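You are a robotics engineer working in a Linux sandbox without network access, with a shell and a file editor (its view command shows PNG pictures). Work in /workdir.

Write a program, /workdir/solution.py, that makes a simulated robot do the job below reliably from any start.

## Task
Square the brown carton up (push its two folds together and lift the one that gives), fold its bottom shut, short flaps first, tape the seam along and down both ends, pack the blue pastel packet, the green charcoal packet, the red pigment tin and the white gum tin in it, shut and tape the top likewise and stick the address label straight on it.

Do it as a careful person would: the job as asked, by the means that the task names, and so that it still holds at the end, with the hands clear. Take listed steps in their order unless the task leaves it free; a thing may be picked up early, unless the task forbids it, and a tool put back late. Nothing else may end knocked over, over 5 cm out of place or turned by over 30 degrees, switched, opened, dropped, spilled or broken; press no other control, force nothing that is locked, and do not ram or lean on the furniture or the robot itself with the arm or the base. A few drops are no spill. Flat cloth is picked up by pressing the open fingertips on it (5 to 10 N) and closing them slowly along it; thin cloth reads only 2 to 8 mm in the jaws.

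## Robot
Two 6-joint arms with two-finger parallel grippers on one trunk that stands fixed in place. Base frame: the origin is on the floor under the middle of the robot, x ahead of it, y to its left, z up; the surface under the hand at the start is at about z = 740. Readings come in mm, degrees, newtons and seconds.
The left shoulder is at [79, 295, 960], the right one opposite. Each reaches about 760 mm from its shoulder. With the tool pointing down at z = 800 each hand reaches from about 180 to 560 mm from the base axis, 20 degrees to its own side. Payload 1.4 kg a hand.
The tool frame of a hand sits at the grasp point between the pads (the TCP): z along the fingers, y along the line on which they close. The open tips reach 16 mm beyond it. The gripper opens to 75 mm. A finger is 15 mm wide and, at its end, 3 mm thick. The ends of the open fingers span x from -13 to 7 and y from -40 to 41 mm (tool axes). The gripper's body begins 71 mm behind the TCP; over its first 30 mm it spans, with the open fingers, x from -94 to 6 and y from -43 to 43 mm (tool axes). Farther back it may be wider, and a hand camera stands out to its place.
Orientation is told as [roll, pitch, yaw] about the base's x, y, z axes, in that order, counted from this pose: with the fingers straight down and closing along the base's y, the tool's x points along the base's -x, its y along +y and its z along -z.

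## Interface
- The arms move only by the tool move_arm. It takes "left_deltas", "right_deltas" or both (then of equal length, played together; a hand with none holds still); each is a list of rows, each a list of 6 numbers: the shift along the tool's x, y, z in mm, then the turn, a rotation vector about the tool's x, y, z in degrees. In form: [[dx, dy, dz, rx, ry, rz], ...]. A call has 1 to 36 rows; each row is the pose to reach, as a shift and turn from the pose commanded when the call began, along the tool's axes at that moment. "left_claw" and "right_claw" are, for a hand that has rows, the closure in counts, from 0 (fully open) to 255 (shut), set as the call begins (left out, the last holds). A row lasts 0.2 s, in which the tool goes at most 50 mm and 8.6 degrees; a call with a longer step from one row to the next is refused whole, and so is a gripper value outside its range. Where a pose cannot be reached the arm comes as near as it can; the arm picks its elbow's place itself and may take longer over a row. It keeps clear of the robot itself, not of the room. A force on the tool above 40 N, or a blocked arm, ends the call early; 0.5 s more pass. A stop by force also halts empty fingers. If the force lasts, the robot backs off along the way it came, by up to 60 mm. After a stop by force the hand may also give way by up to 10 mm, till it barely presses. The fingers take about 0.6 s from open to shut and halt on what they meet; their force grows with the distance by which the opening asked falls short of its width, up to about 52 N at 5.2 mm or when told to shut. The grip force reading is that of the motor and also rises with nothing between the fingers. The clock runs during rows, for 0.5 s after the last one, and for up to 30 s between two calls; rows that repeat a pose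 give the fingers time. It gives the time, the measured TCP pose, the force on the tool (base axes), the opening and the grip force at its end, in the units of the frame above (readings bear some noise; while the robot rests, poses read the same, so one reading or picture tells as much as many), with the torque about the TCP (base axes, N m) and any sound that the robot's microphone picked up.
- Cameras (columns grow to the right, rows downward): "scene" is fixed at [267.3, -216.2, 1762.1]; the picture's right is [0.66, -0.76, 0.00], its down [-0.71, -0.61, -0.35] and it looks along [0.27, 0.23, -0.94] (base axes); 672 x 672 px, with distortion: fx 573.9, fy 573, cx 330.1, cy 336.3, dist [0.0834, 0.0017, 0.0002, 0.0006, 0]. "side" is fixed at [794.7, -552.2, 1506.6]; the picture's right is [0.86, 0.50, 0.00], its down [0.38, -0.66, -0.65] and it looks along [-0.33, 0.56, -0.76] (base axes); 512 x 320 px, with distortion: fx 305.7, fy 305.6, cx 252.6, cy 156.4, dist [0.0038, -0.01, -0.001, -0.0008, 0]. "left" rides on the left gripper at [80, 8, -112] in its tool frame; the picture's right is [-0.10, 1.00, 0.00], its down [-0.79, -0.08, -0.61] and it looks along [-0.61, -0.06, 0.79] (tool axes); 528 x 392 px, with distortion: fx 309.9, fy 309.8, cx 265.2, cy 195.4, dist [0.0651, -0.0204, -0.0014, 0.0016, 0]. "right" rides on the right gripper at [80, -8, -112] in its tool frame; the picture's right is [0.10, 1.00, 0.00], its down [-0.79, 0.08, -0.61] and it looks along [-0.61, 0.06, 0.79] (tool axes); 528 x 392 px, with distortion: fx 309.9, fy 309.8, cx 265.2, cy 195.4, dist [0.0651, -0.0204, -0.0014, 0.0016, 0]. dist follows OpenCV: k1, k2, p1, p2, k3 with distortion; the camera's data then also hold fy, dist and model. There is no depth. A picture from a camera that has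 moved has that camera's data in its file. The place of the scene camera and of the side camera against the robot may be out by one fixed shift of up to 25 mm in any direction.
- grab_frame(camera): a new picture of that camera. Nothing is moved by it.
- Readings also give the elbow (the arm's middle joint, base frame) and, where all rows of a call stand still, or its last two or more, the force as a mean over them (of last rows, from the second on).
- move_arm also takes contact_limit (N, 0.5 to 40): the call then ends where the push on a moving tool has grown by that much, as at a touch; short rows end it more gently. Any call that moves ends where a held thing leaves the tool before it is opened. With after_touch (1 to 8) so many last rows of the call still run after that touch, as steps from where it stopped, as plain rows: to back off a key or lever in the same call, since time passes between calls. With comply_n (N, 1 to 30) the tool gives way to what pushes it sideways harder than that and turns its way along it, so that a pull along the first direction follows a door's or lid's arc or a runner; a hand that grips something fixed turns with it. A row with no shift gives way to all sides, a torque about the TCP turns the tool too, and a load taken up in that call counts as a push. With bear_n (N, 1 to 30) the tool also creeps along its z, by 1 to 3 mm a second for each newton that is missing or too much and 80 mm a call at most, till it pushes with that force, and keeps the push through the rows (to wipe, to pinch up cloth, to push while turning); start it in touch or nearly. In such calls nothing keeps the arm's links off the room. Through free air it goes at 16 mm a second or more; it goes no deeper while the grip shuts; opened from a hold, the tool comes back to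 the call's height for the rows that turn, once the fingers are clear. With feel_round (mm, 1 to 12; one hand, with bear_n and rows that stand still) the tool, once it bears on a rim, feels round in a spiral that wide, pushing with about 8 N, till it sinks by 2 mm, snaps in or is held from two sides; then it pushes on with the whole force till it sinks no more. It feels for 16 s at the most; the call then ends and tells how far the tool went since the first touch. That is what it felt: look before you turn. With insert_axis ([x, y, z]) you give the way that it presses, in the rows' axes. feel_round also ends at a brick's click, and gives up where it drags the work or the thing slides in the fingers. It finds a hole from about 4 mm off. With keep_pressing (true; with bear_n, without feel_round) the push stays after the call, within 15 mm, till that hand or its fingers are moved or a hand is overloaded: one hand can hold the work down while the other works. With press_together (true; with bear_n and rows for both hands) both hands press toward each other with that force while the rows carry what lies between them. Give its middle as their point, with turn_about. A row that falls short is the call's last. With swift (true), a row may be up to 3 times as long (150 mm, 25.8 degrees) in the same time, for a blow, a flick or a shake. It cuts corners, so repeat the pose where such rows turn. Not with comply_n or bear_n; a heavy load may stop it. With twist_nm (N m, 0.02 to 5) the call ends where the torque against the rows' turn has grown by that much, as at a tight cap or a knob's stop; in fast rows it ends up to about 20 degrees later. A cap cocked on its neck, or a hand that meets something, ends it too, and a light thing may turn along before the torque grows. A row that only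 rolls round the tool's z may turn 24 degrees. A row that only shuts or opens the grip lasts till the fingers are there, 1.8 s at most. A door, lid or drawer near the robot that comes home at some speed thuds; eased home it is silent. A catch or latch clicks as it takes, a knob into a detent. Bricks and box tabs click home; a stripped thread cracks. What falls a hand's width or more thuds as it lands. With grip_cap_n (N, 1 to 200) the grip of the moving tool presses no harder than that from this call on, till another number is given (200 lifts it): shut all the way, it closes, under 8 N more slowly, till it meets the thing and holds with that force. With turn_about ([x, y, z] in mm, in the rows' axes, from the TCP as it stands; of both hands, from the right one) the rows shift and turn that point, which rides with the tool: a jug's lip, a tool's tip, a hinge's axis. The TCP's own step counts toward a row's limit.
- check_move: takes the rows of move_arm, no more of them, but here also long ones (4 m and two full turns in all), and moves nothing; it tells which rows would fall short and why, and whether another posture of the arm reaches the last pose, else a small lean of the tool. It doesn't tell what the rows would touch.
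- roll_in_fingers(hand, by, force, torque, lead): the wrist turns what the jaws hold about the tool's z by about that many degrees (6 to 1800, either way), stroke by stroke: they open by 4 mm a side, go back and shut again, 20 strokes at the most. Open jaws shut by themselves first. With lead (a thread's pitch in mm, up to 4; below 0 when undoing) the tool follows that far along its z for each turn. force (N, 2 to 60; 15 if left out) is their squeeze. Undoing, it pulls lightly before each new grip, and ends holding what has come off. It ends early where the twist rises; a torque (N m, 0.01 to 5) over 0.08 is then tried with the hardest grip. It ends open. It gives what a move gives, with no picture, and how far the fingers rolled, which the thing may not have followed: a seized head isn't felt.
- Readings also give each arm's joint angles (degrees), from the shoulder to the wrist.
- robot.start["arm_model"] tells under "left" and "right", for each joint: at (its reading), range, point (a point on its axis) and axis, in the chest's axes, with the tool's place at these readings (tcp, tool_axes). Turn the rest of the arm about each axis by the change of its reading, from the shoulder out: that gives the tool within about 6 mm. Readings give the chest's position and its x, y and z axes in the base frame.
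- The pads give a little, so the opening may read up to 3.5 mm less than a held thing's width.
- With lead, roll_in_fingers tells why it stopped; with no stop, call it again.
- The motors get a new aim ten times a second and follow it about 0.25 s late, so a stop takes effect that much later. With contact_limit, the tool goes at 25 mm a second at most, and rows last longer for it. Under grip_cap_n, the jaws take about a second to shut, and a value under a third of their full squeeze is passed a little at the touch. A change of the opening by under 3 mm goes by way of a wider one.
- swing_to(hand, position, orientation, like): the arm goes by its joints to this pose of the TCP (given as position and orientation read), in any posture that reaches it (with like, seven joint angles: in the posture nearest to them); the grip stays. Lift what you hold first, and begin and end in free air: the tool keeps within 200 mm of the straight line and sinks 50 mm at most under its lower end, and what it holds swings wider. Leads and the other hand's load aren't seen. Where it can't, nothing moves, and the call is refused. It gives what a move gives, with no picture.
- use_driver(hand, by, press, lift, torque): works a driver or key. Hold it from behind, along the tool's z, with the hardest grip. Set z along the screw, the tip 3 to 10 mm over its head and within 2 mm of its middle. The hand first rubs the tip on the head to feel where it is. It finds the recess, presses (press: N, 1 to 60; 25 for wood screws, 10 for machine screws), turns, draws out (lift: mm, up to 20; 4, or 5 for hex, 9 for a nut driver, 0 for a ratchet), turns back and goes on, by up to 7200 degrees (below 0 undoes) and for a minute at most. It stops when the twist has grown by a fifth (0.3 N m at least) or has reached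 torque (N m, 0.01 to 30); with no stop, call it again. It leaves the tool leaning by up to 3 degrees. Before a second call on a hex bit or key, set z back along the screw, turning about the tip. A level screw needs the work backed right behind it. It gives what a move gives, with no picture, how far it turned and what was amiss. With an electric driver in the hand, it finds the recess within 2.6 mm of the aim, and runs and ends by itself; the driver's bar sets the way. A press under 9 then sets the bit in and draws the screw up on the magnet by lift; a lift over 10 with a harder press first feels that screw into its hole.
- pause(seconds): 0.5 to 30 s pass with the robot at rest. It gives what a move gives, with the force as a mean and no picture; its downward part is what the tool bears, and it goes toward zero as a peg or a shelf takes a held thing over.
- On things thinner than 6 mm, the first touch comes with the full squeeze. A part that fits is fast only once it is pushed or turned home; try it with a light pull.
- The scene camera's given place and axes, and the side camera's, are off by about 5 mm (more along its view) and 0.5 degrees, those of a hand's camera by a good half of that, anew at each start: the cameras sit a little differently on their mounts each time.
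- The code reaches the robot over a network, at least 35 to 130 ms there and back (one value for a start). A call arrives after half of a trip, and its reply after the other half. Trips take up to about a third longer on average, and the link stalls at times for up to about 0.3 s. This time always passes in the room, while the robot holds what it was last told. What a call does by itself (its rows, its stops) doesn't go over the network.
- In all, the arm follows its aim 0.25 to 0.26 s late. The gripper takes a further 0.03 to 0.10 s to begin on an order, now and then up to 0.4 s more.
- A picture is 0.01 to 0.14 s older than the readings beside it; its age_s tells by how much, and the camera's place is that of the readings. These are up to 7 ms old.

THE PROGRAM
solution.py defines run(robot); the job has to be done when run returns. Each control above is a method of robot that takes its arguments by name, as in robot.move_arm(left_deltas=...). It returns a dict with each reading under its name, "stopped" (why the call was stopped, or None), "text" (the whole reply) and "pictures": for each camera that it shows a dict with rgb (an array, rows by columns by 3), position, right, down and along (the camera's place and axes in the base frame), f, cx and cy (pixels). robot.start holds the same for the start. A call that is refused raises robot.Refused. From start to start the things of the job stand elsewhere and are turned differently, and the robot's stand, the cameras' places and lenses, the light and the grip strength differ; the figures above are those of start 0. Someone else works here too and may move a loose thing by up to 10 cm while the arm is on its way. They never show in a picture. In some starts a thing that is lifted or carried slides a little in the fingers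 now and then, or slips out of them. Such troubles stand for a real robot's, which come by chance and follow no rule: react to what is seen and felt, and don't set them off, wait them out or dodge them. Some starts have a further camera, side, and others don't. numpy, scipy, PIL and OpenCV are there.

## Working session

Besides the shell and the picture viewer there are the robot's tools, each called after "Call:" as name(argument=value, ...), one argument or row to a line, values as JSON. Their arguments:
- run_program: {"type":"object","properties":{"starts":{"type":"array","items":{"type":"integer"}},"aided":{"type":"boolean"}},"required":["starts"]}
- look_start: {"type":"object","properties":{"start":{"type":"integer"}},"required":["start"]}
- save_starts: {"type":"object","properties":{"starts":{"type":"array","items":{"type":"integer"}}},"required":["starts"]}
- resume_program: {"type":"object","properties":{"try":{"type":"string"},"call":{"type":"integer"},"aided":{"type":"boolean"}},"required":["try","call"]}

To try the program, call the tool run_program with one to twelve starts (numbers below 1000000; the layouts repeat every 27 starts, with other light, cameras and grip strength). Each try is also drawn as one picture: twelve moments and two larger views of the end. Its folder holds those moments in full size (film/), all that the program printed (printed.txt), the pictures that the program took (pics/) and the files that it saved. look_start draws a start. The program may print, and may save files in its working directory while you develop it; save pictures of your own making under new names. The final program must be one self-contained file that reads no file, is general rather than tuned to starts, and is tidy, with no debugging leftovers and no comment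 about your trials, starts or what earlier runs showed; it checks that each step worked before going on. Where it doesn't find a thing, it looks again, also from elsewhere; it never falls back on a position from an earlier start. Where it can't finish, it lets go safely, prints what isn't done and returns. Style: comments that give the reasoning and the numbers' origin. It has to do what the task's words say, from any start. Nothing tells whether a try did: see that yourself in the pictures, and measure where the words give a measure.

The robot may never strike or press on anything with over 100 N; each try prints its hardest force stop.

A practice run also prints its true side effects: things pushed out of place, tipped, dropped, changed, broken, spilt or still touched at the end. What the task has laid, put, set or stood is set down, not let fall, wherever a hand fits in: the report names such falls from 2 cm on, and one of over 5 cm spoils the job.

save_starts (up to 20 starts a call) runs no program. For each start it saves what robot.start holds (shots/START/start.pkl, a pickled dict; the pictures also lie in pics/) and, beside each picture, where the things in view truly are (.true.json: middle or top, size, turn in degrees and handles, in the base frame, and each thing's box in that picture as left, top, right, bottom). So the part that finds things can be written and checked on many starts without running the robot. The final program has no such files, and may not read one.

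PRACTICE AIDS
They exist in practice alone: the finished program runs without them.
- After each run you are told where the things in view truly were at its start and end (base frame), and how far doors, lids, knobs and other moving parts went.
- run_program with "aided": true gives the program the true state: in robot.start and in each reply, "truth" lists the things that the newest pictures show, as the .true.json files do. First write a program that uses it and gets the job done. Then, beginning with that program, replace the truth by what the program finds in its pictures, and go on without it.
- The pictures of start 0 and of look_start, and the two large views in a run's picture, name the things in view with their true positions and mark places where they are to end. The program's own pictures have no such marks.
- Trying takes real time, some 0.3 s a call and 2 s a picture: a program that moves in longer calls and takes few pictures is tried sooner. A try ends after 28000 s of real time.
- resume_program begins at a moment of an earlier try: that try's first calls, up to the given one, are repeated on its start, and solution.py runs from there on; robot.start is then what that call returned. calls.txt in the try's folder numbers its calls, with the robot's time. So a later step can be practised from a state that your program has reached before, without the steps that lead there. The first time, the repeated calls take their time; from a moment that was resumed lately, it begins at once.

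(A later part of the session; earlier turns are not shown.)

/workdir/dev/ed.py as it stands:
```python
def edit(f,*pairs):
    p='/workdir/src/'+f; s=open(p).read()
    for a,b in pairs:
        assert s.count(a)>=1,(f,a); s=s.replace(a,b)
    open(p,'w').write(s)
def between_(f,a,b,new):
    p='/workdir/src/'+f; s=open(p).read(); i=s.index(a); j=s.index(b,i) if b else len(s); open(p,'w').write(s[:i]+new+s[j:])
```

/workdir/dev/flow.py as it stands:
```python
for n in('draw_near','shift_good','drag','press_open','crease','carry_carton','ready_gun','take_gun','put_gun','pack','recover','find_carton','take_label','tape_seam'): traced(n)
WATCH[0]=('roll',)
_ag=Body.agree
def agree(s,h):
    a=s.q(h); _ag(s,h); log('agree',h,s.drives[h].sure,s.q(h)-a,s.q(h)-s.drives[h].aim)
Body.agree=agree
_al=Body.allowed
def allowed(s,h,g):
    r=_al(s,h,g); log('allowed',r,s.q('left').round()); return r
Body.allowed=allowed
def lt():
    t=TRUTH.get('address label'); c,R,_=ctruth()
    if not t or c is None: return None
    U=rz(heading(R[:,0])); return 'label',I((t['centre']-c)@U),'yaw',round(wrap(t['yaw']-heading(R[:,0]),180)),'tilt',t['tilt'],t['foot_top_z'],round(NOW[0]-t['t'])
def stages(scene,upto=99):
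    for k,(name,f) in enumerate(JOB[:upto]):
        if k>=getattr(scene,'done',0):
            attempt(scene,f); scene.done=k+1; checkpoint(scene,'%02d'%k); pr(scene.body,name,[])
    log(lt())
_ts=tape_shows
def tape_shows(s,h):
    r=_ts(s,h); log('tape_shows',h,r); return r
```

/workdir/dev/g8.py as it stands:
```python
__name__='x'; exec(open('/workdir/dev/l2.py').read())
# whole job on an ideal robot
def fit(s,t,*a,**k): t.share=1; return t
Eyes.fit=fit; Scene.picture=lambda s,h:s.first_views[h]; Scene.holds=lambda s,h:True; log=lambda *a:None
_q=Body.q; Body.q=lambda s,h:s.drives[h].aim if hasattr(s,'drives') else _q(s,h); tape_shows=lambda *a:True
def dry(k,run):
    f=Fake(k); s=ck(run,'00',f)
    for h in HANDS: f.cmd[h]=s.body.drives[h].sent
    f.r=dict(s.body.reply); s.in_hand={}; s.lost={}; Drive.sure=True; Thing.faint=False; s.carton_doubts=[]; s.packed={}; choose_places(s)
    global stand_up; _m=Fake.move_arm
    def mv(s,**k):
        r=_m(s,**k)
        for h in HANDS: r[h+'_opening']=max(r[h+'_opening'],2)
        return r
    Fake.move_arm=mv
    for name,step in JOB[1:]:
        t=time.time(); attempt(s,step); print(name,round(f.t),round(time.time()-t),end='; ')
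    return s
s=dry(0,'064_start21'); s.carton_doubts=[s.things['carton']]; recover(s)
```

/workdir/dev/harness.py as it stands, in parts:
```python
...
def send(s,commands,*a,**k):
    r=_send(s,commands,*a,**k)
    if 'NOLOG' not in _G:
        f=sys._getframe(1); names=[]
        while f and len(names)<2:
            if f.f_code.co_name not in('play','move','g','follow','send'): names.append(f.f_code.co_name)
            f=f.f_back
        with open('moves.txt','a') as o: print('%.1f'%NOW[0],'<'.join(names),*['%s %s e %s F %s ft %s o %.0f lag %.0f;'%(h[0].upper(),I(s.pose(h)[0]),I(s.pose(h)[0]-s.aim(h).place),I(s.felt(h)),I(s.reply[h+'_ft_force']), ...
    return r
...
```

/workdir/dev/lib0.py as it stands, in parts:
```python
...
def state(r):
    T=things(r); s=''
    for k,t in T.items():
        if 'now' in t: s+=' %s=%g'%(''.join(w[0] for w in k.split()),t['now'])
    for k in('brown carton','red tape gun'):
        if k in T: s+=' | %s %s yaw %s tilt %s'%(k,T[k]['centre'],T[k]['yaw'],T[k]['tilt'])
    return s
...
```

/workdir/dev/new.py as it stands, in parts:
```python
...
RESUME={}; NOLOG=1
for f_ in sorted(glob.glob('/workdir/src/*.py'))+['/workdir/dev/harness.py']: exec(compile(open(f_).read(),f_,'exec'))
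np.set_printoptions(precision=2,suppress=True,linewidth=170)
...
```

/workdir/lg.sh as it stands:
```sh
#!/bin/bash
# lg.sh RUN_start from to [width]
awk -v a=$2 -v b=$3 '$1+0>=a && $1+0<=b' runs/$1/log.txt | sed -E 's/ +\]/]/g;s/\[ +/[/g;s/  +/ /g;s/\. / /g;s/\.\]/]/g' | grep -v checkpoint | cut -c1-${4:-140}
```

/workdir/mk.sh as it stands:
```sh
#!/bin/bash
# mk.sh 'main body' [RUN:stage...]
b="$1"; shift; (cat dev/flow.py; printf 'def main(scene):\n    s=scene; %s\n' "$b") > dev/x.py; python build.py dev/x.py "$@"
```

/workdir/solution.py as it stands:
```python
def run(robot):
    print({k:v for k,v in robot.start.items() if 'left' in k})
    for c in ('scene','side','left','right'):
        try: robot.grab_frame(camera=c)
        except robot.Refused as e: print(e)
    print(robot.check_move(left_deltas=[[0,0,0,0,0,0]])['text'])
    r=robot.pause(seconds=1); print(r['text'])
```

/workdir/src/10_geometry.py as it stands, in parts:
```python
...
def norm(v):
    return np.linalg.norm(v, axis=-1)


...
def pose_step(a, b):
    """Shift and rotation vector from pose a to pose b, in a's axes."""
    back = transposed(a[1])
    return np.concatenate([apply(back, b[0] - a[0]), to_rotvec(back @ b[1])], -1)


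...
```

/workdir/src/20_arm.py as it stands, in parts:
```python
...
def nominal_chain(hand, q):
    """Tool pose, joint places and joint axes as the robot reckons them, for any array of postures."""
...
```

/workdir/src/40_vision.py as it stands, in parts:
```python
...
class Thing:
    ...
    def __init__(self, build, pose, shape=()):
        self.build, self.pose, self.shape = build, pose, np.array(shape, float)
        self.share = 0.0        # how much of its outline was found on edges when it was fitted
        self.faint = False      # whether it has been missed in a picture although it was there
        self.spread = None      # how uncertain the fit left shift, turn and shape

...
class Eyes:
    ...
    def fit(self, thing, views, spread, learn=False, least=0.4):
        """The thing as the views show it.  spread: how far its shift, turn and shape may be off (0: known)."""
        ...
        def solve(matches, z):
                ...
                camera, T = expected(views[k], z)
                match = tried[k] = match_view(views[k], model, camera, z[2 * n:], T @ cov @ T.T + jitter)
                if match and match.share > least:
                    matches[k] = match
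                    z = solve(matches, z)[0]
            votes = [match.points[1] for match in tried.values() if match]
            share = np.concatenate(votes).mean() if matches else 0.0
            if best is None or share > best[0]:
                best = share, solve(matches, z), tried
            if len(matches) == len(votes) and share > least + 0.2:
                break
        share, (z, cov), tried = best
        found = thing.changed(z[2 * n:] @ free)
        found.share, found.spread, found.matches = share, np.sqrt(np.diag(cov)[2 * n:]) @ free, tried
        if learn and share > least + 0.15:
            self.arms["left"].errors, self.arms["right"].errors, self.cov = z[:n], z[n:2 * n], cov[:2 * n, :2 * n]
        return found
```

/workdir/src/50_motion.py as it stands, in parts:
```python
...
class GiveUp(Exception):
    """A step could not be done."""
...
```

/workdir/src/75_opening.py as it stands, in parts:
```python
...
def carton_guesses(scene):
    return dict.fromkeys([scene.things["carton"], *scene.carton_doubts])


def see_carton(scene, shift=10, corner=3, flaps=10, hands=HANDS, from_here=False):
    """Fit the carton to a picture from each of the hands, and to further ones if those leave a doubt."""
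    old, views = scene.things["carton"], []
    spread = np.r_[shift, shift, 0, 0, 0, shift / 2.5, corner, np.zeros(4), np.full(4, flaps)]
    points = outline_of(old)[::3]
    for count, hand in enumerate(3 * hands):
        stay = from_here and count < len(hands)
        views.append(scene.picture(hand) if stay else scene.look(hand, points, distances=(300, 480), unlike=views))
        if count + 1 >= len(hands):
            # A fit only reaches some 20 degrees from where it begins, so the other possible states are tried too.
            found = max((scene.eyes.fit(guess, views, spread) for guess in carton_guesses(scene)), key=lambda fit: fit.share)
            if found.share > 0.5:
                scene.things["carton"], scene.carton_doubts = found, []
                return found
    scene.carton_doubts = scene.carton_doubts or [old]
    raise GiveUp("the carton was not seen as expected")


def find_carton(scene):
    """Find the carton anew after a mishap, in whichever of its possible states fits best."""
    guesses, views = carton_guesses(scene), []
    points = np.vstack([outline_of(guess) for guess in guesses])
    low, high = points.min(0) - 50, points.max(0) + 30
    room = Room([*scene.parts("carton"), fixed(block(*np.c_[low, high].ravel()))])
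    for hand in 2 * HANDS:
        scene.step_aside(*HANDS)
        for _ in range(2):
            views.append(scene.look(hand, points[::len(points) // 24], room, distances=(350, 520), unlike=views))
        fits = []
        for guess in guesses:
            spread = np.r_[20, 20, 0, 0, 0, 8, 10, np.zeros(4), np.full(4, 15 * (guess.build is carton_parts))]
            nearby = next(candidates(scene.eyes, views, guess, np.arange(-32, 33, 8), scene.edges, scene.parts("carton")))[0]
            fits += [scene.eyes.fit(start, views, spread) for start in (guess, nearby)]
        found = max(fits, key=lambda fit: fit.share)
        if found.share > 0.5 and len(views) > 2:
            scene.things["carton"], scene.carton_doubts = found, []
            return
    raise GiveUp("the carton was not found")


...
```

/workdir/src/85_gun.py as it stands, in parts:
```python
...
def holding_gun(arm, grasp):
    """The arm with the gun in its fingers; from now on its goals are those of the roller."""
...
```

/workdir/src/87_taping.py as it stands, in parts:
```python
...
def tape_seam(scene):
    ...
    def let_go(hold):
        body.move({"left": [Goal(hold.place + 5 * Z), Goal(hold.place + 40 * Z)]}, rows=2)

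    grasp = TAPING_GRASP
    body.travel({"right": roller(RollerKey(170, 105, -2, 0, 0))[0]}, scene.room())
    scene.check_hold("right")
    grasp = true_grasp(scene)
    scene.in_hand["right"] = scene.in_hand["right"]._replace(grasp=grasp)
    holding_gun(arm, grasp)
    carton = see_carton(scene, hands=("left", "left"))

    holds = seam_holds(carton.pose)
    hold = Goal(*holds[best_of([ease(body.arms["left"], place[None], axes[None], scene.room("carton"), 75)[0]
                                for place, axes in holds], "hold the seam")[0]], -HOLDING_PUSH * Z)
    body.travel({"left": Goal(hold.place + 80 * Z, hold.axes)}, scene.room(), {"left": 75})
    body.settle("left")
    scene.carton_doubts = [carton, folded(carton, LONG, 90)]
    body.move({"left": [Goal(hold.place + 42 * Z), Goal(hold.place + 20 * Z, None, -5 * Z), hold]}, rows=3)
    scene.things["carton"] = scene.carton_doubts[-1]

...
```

```bash
cd /workdir && python - <<'E'
exec(open('/workdir/dev/ed.py').read())
edit('40_vision.py',
('''        self.faint = False ''','''        self.support = 0.0      # the points of its outline that were found, less half of those that were not
        self.faint = False '''),
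('''                best = share, solve(matches, z), tried
''','''                best = share, sum(map(len, votes)), solve(matches, z)
'''),
('''        share, (z, cov), tried = best
''','''        share, count, (z, cov) = best
'''),
('''        found.share, found.spread, found.matches = share, np.sqrt(np.diag(cov)[2 * n:]) @ free, tried
''','''        found.share, found.support, found.spread = share, (share - 1 / 3) * count, np.sqrt(np.diag(cov)[2 * n:]) @ free
'''))
edit('75_opening.py',
('''            found = max((scene.eyes.fit(guess, views, spread) for guess in carton_guesses(scene)), key=lambda fit: fit.share)
''','''            # Little shows of a flap that is folded in, so it takes more than a few points to overrule the expected state.
            fits = [scene.eyes.fit(guess, views, spread) for guess in carton_guesses(scene)]
            found = max(fits, key=lambda fit: fit.support + 8 * (fit is fits[0]))
'''),
('max(fits, key=lambda fit: fit.share)','max(fits, key=lambda fit: fit.support)'))
E
grep -n "matches\|\.spread" src/*.py | grep -v 40_vision; ./lg.sh 069_start1 395 480 200;  awk '$1>405&&$1<445' runs/069_start1/moves.txt | cut -c1-170; ./lg.sh 069_start11 540 625 160
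```

```text
src/80_folding.py:113:        cones = [cone(cs(lean)[1] * inward - cs(lean)[0] * Z, spread) for lean, spread in zip(creasing.leans, creasing.spreads)]
409.9 fit 2 share 0.57 [592.7 -201.3 1162.1] -151.8 moved [0 0 0] [2.4 0.5 5.5 1.4 -15.9 -1]
415.9 fit 2 share 0.67 [429.2 -67.1 876.5] -40.8 moved [-1 -1.1 0] [87.5 0 0 0 0 50.9 99.3 52.4 98]
429.1 STOP stopped in row 13 (right hand): the arm was blocked; the commanded pose is now the measured one [] [array([46., 13., 0., 101., 28., 91., 4]), array([-7., 50., 0., 39., 47., 34., -20])]
429.1 ! tape_seam a move was stopped: stopped in row 13 (right hand): the arm was blocked; the commanded pose is now the measured one
429.1 > recover
435.0 agree left True [0 -0.6 0.1 -0.1 0.1 0.1] [0 0.3 -0.1 -0.5 0.7 0.8]
435.9 agree right True [0.2 0.2 -1.1 1.1 0.1 0.1] [-0.3 -4.2 3.1 -4.1 -1.7 0.9]
442.0 > put_gun
452.6 fit 1 share 0.73 [669.2 -553.2 769] 29.1 moved [4.5 0.9 0] 
452.6 > find_carton
463.2 fit 2 share 0.49 [429.5 -68.2 876.5] -41.3 moved [0.4 -1.1 0] [87.4 0 0 0 0 51.5 99.4 92.4 98.8]
463.2 fit 2 share 0.49 [428.6 -68 876.5] -41.3 moved [18.6 -12 0] [87.5 0 0 0 0 51.5 99.4 92.4 98.7]
463.2 fit 2 share 0.59 [429.2 -67.1 876.5] -41.1 moved [0 0 0] [87.6 0 0 0 0 51.2 98.5 53.1 97.8]
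463.2 fit 2 share 0.59 [428.2 -66.8 876.5] -41.1 moved [18.2 -14.8 0] [87.6 0 0 0 0 51.2 98.5 53.1 97.8]
476.1 fit 4 share 0.58 [428.9 -65.7 876.5] -40.7 moved [-0.2 1.4 0] [87.2 0 0 0 0 51.6 86.2 76.2 76.4]
476.1 fit 4 share 0.00 [502 -148 876.5] -8.8 moved [0 0 0] [87.5 0 0 0 0 90 99.3 90 98]
476.1 fit 4 share 0.68 [428.4 -65 876.5] -40.7 moved [-0.8 2.2 0] [87.5 0 0 0 0 51.2 98.6 53.3 97.9]
476.1 fit 4 share 0.00 [498 -140 876.5] -8.8 moved [0 0 0] [87.5 0 0 0 0 50.9 99.3 52.4 98]
476.1 > tape_seam
476.1 > take_gun
407.4 travel<look L 505,-79,1216 e -2,0,5 F 0,0,1 ft -4,5,-5 o 0 lag 8;
409.9 travel<look L 456,-134,1226 e 0,-2,1 F -2,1,0 ft 0,0,2 o 0 lag 13;
413.3 travel<look L 364,114,1087 e -1,-2,4 F 1,1,-1 ft 2,-3,1 o 0 lag 10;
415.9 travel<look L 259,-48,1095 e 0,-1,0 F -2,1,2 ft 1,5,-4 o 0 lag 4;
419.8 travel<tape_seam L 370,-13,1010 e 2,2,0 F 0,-1,1 ft 4,-4,2 o 75 lag 9;
420.8 settle<tape_seam L 367,-18,1011 e -1,-4,0 F -1,0,1 ft 2,-2,1 o 75 lag 9;
421.9 settle<tape_seam L 368,-13,1012 e -1,1,1 F -2,2,4 ft -1,0,-3 o 75 lag 15;
422.9 settle<tape_seam L 370,-15,1011 e 2,0,0 F 0,0,1 ft 4,-4,2 o 75 lag 7;
425.4 tape_seam<tape_shut L 364,-10,927 e -4,5,-4 F 2,-2,-17 ft 0,-1,17 o 74 lag 87;
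429.1 tape_seam<tape_shut R 538,-174,863 e 0,0,0 F -1,0,-3 ft -7,1,-8 o 22 lag 0;
430.4 draw_back<recover L 367,-12,934 e 0,0,1 F 2,-3,-5 ft -1,2,7 o 75 lag 11; R 552,-173,887 e 15,1,24 F -2,-1,1 ft 8,-2,0 o 22 lag 21;
431.6 grip<draw_back L 368,-12,934 e 0,0,1 F 2,-3,-5 ft 0,1,7 o 75 lag 11;
434.1 draw_back<recover L 354,2,1018 e 3,-1,-4 F -2,1,3 ft 4,-2,1 o 75 lag 10; R 543,-169,1013 e 4,2,22 F -1,0,-2 ft 6,-1,1 o 22 lag 23;
442.0 travel<put_gun_back L 270,556,1076 e 0,0,-2 F -2,-2,4 ft 0,0,-2 o 75 lag 12; R 662,-556,830 e -3,-2,-9 F 0,0,-1 ft 1,0,-3 o 22 lag 7;
443.7 put_gun<put_gun_back R 660,-552,776 e -5,2,-7 F 0,0,0 ft 1,-1,-2 o 22 lag 10;
444.7 settle<put_gun R 668,-556,782 e 3,-2,-1 F 0,0,0 ft -5,5,-3 o 22 lag 31;
542.2 fit 2 share 0.68 [402.6 3.5 792.2] -88.9 moved [2.6 -1.7 0] [87.7 0 0 0 0 90 90 90 90]
542.2 fit 2 share 0.27 [418.7 20.2 828.4] -76.4 moved [15.5 21.9 0] [87.7 0 0 0 0 90 90 90 90]
542.2 fit 2 share 0.00 [540 5.2 828.4] -90.0 moved [0 0 0] [87.7 0 0 0 0 90 90 90 90]
542.2 turn the carton over | c 402,2,793 hd -88 up 0,100,0 bbf=90 lbf=96 lw=88 rbf=96 rw=88
542.2 > pack blue packet
547.8 fit 1 share 0.94 [496.3 325 740] -179.3 moved [2.1 1.9 0] 
557.9 STOP stopped in row 3 (left hand): the held thing left the tool; the commanded pose is now the measured one [] [array([-0., 53., 0., 61., 64., 90., -4]), 
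557.9 ! pack a move through free air was stopped
557.9 > recover
566.7 agree right True [0 0 0.1 0 0.1 0] [0 0.4 -0.2 -0.5 0.8 0.4]
568.8 agree left True [0.7 -0.7 0 0.4 0 -0.2] [-0.9 0.3 1.8 0.4 1 2.3]
572.8 fit 1 share 0.85 [500.1 324.9 740] 3.0 moved [6.1 0.9 0] 
572.8 > pack blue packet
577.2 fit 1 share 0.94 [501.5 325.4 740] 2.6 moved [1.4 0.5 0] 
590.9 fit 1 share 0.64 [404.2 6 794] -88.8 moved [1.7 2.6 0] [92.3 90 90 90 90 0.7 0.2 1.6 0]
611.2 fit 1 share 0.84 [439.9 -5.6 745.8] -87.5 moved [2.6 -8.3 -1.2] 
611.2 > pack green packet
611.2 > shift_good left green packet
618.0 fit 1 share 0.89 [387.2 199.7 740] 91.0 moved [-0.5 0.1 0] 
```

```bash
cd /workdir && grep -a -H "left the tool\|not in the fingers" runs/0[4-7]*/log.txt | cut -c1-150; cat src/92_label.py
```

```text
runs/056_start2/log.txt:589.8 ! pack the blue packet is not in the fingers
runs/057_start4/log.txt:659.7 ! take_gun the gun is not in the fingers
runs/067_start20/log.txt:708.3 ! shift_good the green packet is not in the fingers
runs/067_start20/log.txt:708.3 ! pack the green packet is not in the fingers
runs/069_start11/log.txt:557.9 STOP stopped in row 3 (left hand): the held thing left the tool; the commanded pose is now the measured one [] [array([


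# ---------------------------------------------------------------- the label

# Where the fingertips hold the label: 14 mm in from the end that overhangs the feeder by 33 mm.
PINCH = vec(0, -43, 0)
# From there it reaches 100 mm, and droops by about so many degrees more than the fingers slope.
LABEL_REACH, DROOP = 100, 11
# At this slope of the fingers, the gripper's body stays clear of the carton's top.
LAYING_SLOPE = 35
# Its place, as the instruction card shows it: on the near flap, with its length along the seam.
LABEL_ON_CARTON = vec(0, -40, HEIGHT / 2 + BOARD), rz(-90)
# The label is pressed on at these points in turn, from its far end to the held one and from its middle outward.
DABS = vec(*[(x, y, 0) for y in np.linspace(51, -51, 7) for x in (0, 16, 32, -16, -32)])
LABEL_STRIP = block(-38, 38, 0, 28.5, -0.3, 0.3)


def held_label_parts(pose, shape):
    """The label hanging from its pinched point.  shape: how it has slid and turned in the fingers, and its droop."""
    pose = stepped(pose, vec(*shape[:2], 0, 0, 0, shape[2]))
    edge, parts = carried(pose, vec(0, -57, 0) - PINCH), []
    for share in (0.2, 0.9, 1.2, 1.3):
        parts.append(Part(LABEL_STRIP, (edge.ravel(), pose[1] @ about(0, -share * shape[3])), "pale"))
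        edge = edge + 28.5 * parts[-1].pose[1][:, 1]
    return parts


def laying_way(spot, chord):
    """The pose of the label's pinched point as it swings down about the far end, which touches first and sticks."""
    return chained(spot, (57 * Y + about(0, -chord) @ (-LABEL_REACH * Y), about(0, -LAYING_SLOPE)))


def choose_pinch(scene):
    """The fingers' axes on the label, and the slope at which they take it; the less it is bent and skewed the better."""
    skew, flip, slope = grid(np.arange(-30, 31, 10), [0, 180], np.arange(5, 46, 5))
    grips, label = rz(skew) @ axes_from(Y, X) @ rz(flip), scene.things["label"]
    scores = [ease(scene.body.arms["left"], carried(label.pose, PINCH - back * Y), label.axes @ about(0, -slope) @ grips,
                   scene.room("label", "carton"), 30) for back in (0, 45)]
    k = best_of(np.min(scores, 0) - slope / 20 - np.abs(skew) / 30, "take the label")
    return grips[k], slope[k]


def labelling_spot(scene, grip, pinching):
    """The nearest spot at which the carton is clear of the left hand at the feeder, and suits it for laying the label."""
    arm, carton, others = scene.body.arms["left"], scene.things["carton"], scene.parts("carton")
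    here = *carton.place[:2], heading(carton.axes[:, 0])
    x, y, yaw = (np.r_[now, values] for now, values in
                 zip(here, grid(np.arange(360, 540, 15.0), np.arange(-290, 0, 15.0), np.arange(-90, -29, 10.0))))
    spots, (centres, radii) = on_table(x, y, yaw), arm.balls(arm.joints(*pinching)[0], 30)
    poses, outline = standing(spots, 90, (90, 90), (90, 90)).pose, carried(spots, FOOTPRINT)
    beyond = np.abs(carried(inverse(poses), centres.reshape(-1, 3))) - (vec(LENGTH, WIDTH, HEIGHT) / 2 + BOARD)
    from_hand = (norm(beyond.clip(min=0)) - np.tile(radii, len(centres))).min(-1)
    # On its way there it keeps clear of the other things, and the fingertips need room at its ends.
    gap, now = free_plan([corners_of(part) for part in others]), outline[0]
    from_things = np.min([gap(now + share * (outline - now)).min(-1) for share in (0.3, 0.6, 1)], 0)
    reach = norm((carried(spots, LENGTH / 2 * X)[:, 0] - shoulder("right"))[:, :2])
    spare = np.min([from_hand - 25, from_things - min(30, from_things[0]), outline[..., 0].min(-1) - scene.edges[0] + 30,
                    545 - reach], 0)
    laying = [ease(arm, place, axes @ grip, Room(others)) for place, axes in
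              (laying_way(chained(poses, LABEL_ON_CARTON), chord) for chord in (0, 60))]
    merit = np.min(laying, 0) + np.minimum(spare, 0) / 5 - norm(outline - now).max(-1) / 300
    while True:
        k, = best_of(merit, "label the carton")
        with suppress(GiveUp):
            if k == 0 or carrying_ways(scene, sliding_poses(carton, (spots[0][k], spots[1][k]))):
                return spots[0][k], spots[1][k]
        merit[norm(outline - outline[k]).max(-1) < 25] = -np.inf


def take_label(scene):
    """Peel the label off the feeder, one finger over it and one under it."""
    body, (grip, slope) = scene.body, choose_pinch(scene)

    def at(back=0, up=0):
        return Goal(*chained(scene.things["label"].pose, (PINCH + vec(0, -back, up), about(0, -slope) @ grip)))

    slide_to(scene, labelling_spot(scene, grip, poses_between(at(45), at(), 3)), 15)
    scene.step_aside("right")
    scene.things["label"] = Thing(near_label_parts, scene.things["label"].pose)
    scene.look("left", outline_of(scene.things["label"]), distances=(190, 330))
    unmoved = scene.confirm("label", "left")
    scene.things["feeder"] = Thing(feeder_parts, chained(scene.things["label"].pose, inverse(LABEL_ON_FEEDER)))
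    if not unmoved:
        raise GiveUp("the label was no longer in its place")
    body.travel({"left": at(45)}, scene.room(), {"left": 30})
    body.settle("left")
    body.move({"left": at()}, step=10)
    body.settle("left")
    body.grip("left", 0, rows=5, grip_cap_n=200)
    body.move({"left": [at(0, 6), at(10, 20), at(30, 45), at(55, 75)]}, step=7)
    scene.in_hand["left"] = Held("label", scene.things.pop("label"), (ORIGIN, grip), 0)
    outline = outline_of(Thing(held_label_parts, (ORIGIN, np.eye(3)), (0, 0, 0, DROOP)))
    body.arms["left"].held = np.c_[outline @ grip + TIP, np.full(len(outline), 4)]


def label_in_fingers(scene, grip):
    """The grasp that the left hand truly has on the label, as the right camera shows it."""
    tips, views = scene.body.pose("left"), []
    label = Thing(held_label_parts, (tips[0], tips[1] @ grip.T), (0, 0, 0, DROOP))
    for count in range(5):
        views.append(scene.look("right", outline_of(label)[::3], distances=(220, 360), unlike=views))
        if count:
            found = scene.eyes.fit(label, views, np.r_[0, 0, 2, 3, 3, 0, 5, 5, 6, 4])
            if found.share > 0.5:
                return chained(inverse(stepped((ORIGIN, np.eye(3)), vec(*found.shape[:2], 0, 0, 0, found.shape[2]))),
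                               (ORIGIN, grip))
    scene.body.arms["left"].empty()
    scene.things["label"] = scene.in_hand.pop("left").thing
    raise GiveUp("the label was not seen in the fingers")


def dabbing_axes(scene, spot, holding):
    """How the shut right fingers stand to press all over the label, clear of the left hand at the goal where it holds that."""
    left, right = scene.body.arms.values()
    holder, (axes, liking) = left.balls(left.joints(*holding[:2])[0]), cone(-Z, 50, 4000)
    score = liking + np.min([ease(right, place, axes, scene.room(), touching=True)
                             for place in carried(spot, DABS[[2, 4, -3, -1]])], 0)
    able = np.isfinite(score)
    gaps = np.min([ball_gap(right.balls(right.joints(place, axes[able])[0], 0), holder) for place in carried(spot, DABS[15:20])], 0)
    score[able] += np.where(gaps > 8, np.minimum(gaps / 12, 2), -np.inf)
    return axes[best_of(score, "press the label on")]


def dab(body, spot, points):
    """Press with the right fingertips on each of the label's points in turn, and stay on the last."""
    for place in carried(spot, points):
        # The push is built up only once the tips are down, since the packed carton hardly gives.
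        with suppress(GiveUp):
            body.move({"right": [Goal(body.aim("right").place + 9 * Z), Goal(place + 9 * Z), Goal(place + Z),
                                 Goal(place, None, -3 * Z), Goal(place, None, -6 * Z)]}, rows=2)


def lay_label(scene):
    """Lay the label on the carton with the left hand, and let it go once the right one has pressed half of it on."""
    body, left = scene.body, scene.body.arms["left"]
    if "left" not in scene.in_hand:
        take_label(scene)
    grip, chords = scene.in_hand["left"].grasp[1], np.linspace(LAYING_SLOPE + DROOP + 4, 4, 6)
    place, axes = laying_way(chained(scene.things["carton"].pose, LABEL_ON_CARTON), chords[0])
    body.travel({"left": Goal(place + 35 * Z, axes @ grip)}, scene.room())
    body.settle("left")
    grasp = label_in_fingers(scene, grip)
    spot = chained(see_carton(scene, 4, 0, 0, ("right", "right"), from_here=True).pose, LABEL_ON_CARTON)
    first, *way = (Goal(*chained(laying_way(spot, chord), grasp)) for chord in chords)
    body.grip("right", 0)
    body.move({"left": first._replace(place=first.place + 8 * Z)}, step=8)
    body.settle("left", within=1)
    left.held = NOTHING
    axes = dabbing_axes(scene, spot, way[-1])
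    body.move({"left": [first, *way]}, step=6)
    body.travel({"right": Goal(carried(spot, DABS[0])[0] + 30 * Z, axes)}, scene.room())
    body.settle("right")
    dab(body, spot, DABS[[*range(20), 15]])
    # The glue clings to the lower finger, which is drawn out from under the label while the right hand holds that down.
    with suppress(GiveUp):
        body.move({"left": Goal(way[-1].place + 4 * Z)}, {"left": 9}, rows=3)
        body.move({"left": [Goal(way[-1].place - back * spot[1][:, 1] + up * Z) for back, up in ((22, 5), (50, 25))]}, step=4)
        body.move({"right": Goal(body.aim("right").place + 30 * Z)}, step=10)
    scene.things[scene.in_hand.pop("left").name], scene.dabbing = Thing(near_label_parts, spot), axes


def press_label(scene):
    """Press the rest of the label on, and see that it lies straight."""
    body, label, views = scene.body, scene.things["label"], []
    body.travel({"left": ASIDE, "right": Goal(carried(label.pose, DABS[20])[0] + 30 * Z, scene.dabbing)}, scene.room())
    body.settle("right")
    dab(body, label.pose, DABS[20:])
    body.move({"right": Goal(body.aim("right").place + 40 * Z)}, step=10)
    body.grip("right", 75)
    for _ in range(2):
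        views.append(scene.look("right", outline_of(label), distances=(220, 360), unlike=views))
    found = scene.eyes.fit(label, views, sliding(label, 6, 4))
    if found.share < 0.5 or abs(wrap(heading(found.axes[:, 0]) - heading(label.axes[:, 0]))) > 8:
        raise GiveUp("the label was not seen lying straight on the carton")
```

```bash
cd /workdir && python - <<'E'
exec(open('/workdir/dev/ed.py').read())
edit('87_taping.py',
('''    holding_gun(arm, grasp)
    carton = see''','''    holding_gun(arm, grasp)
    if norm(pose_step(TAPING_GRASP, grasp)[3:]) > 10:
        raise GiveUp("the gun has turned in the fingers")
    carton = see'''))
s=open('dev/harness.py').read()
s=s.replace("o %.0f lag %.0f;'%(","o %.0f lag %.0f q3 %.0f;'%(").replace("nominal_chain(h,s.q(h)).place)) for h in commands]","nominal_chain(h,s.q(h)).place),s.q(h)[2]) for h in commands]")
open('dev/harness.py','w').write(s)
E
grep -n "spread" src/40_vision.py | head -20; time python dev/g8.py 2>&1 | tail -5; ./mk.sh "stages(s)"
```

```text
168:    spread = np.sqrt(np.median(((J @ cov) * J).sum(1))) if tries > 1 else 3
170:    for tolerance in np.geomspace(max(spread / 2, 2), 1.0, 9):
205:        spread = np.sqrt(np.percentile(((J @ cov) * J).sum(1), 80))
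206:        reach = int({60: np.clip(2.5 * spread, 8, 90), 12: np.clip(spread / 2, 6, 16), 1: 5}[tries])
224:        self.spread = None      # how uncertain the fit left shift, turn and shape
255:    def fit(self, thing, views, spread, learn=False, least=0.4):
256:        """The thing as the views show it.  spread: how far its shift, turn and shape may be off (0: known)."""
257:        spread = np.asarray(spread, float)
258:        free = np.eye(len(spread))[spread > 0]
261:        information = block_diag(np.linalg.inv(self.cov), np.diag(spread[spread > 0] ** -2))
308:        found.share, found.support, found.spread = share, (share - 1 / 3) * count, np.sqrt(np.diag(cov)[2 * n:]) @ free
clear the table 70 2; square the carton up 119 1; stand the carton up 144 1; fold the short bottom flaps 176 4; fold the long bottom flaps 234 3; tape the bottom 358 3; turn the carton over 437 2; pack the goods 553 1; fold the short top flaps 585 3; fold the long top flaps 633 2; tape the top 736 2; put the gun back 753 0; lay the label on 875 2; press the label on 928 0; real	0m29.333s
user	0m26.187s
sys	0m3.319s
```

```bash
cd /workdir && python - <<'E'
exec(open('/workdir/dev/ed.py').read())
edit('40_vision.py',
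('''        self.spread = None      # how uncertain the fit left shift, turn and shape
''',''),
('found.share, found.support, found.spread = share, (share - 1 / 3) * count, np.sqrt(np.diag(cov)[2 * n:]) @ free','found.share, found.support = share, (share - 1 / 3) * count'))
E
./mk.sh "stages(s)"; wc solution.py
```

```text
  2810  18244 145555 solution.py
```

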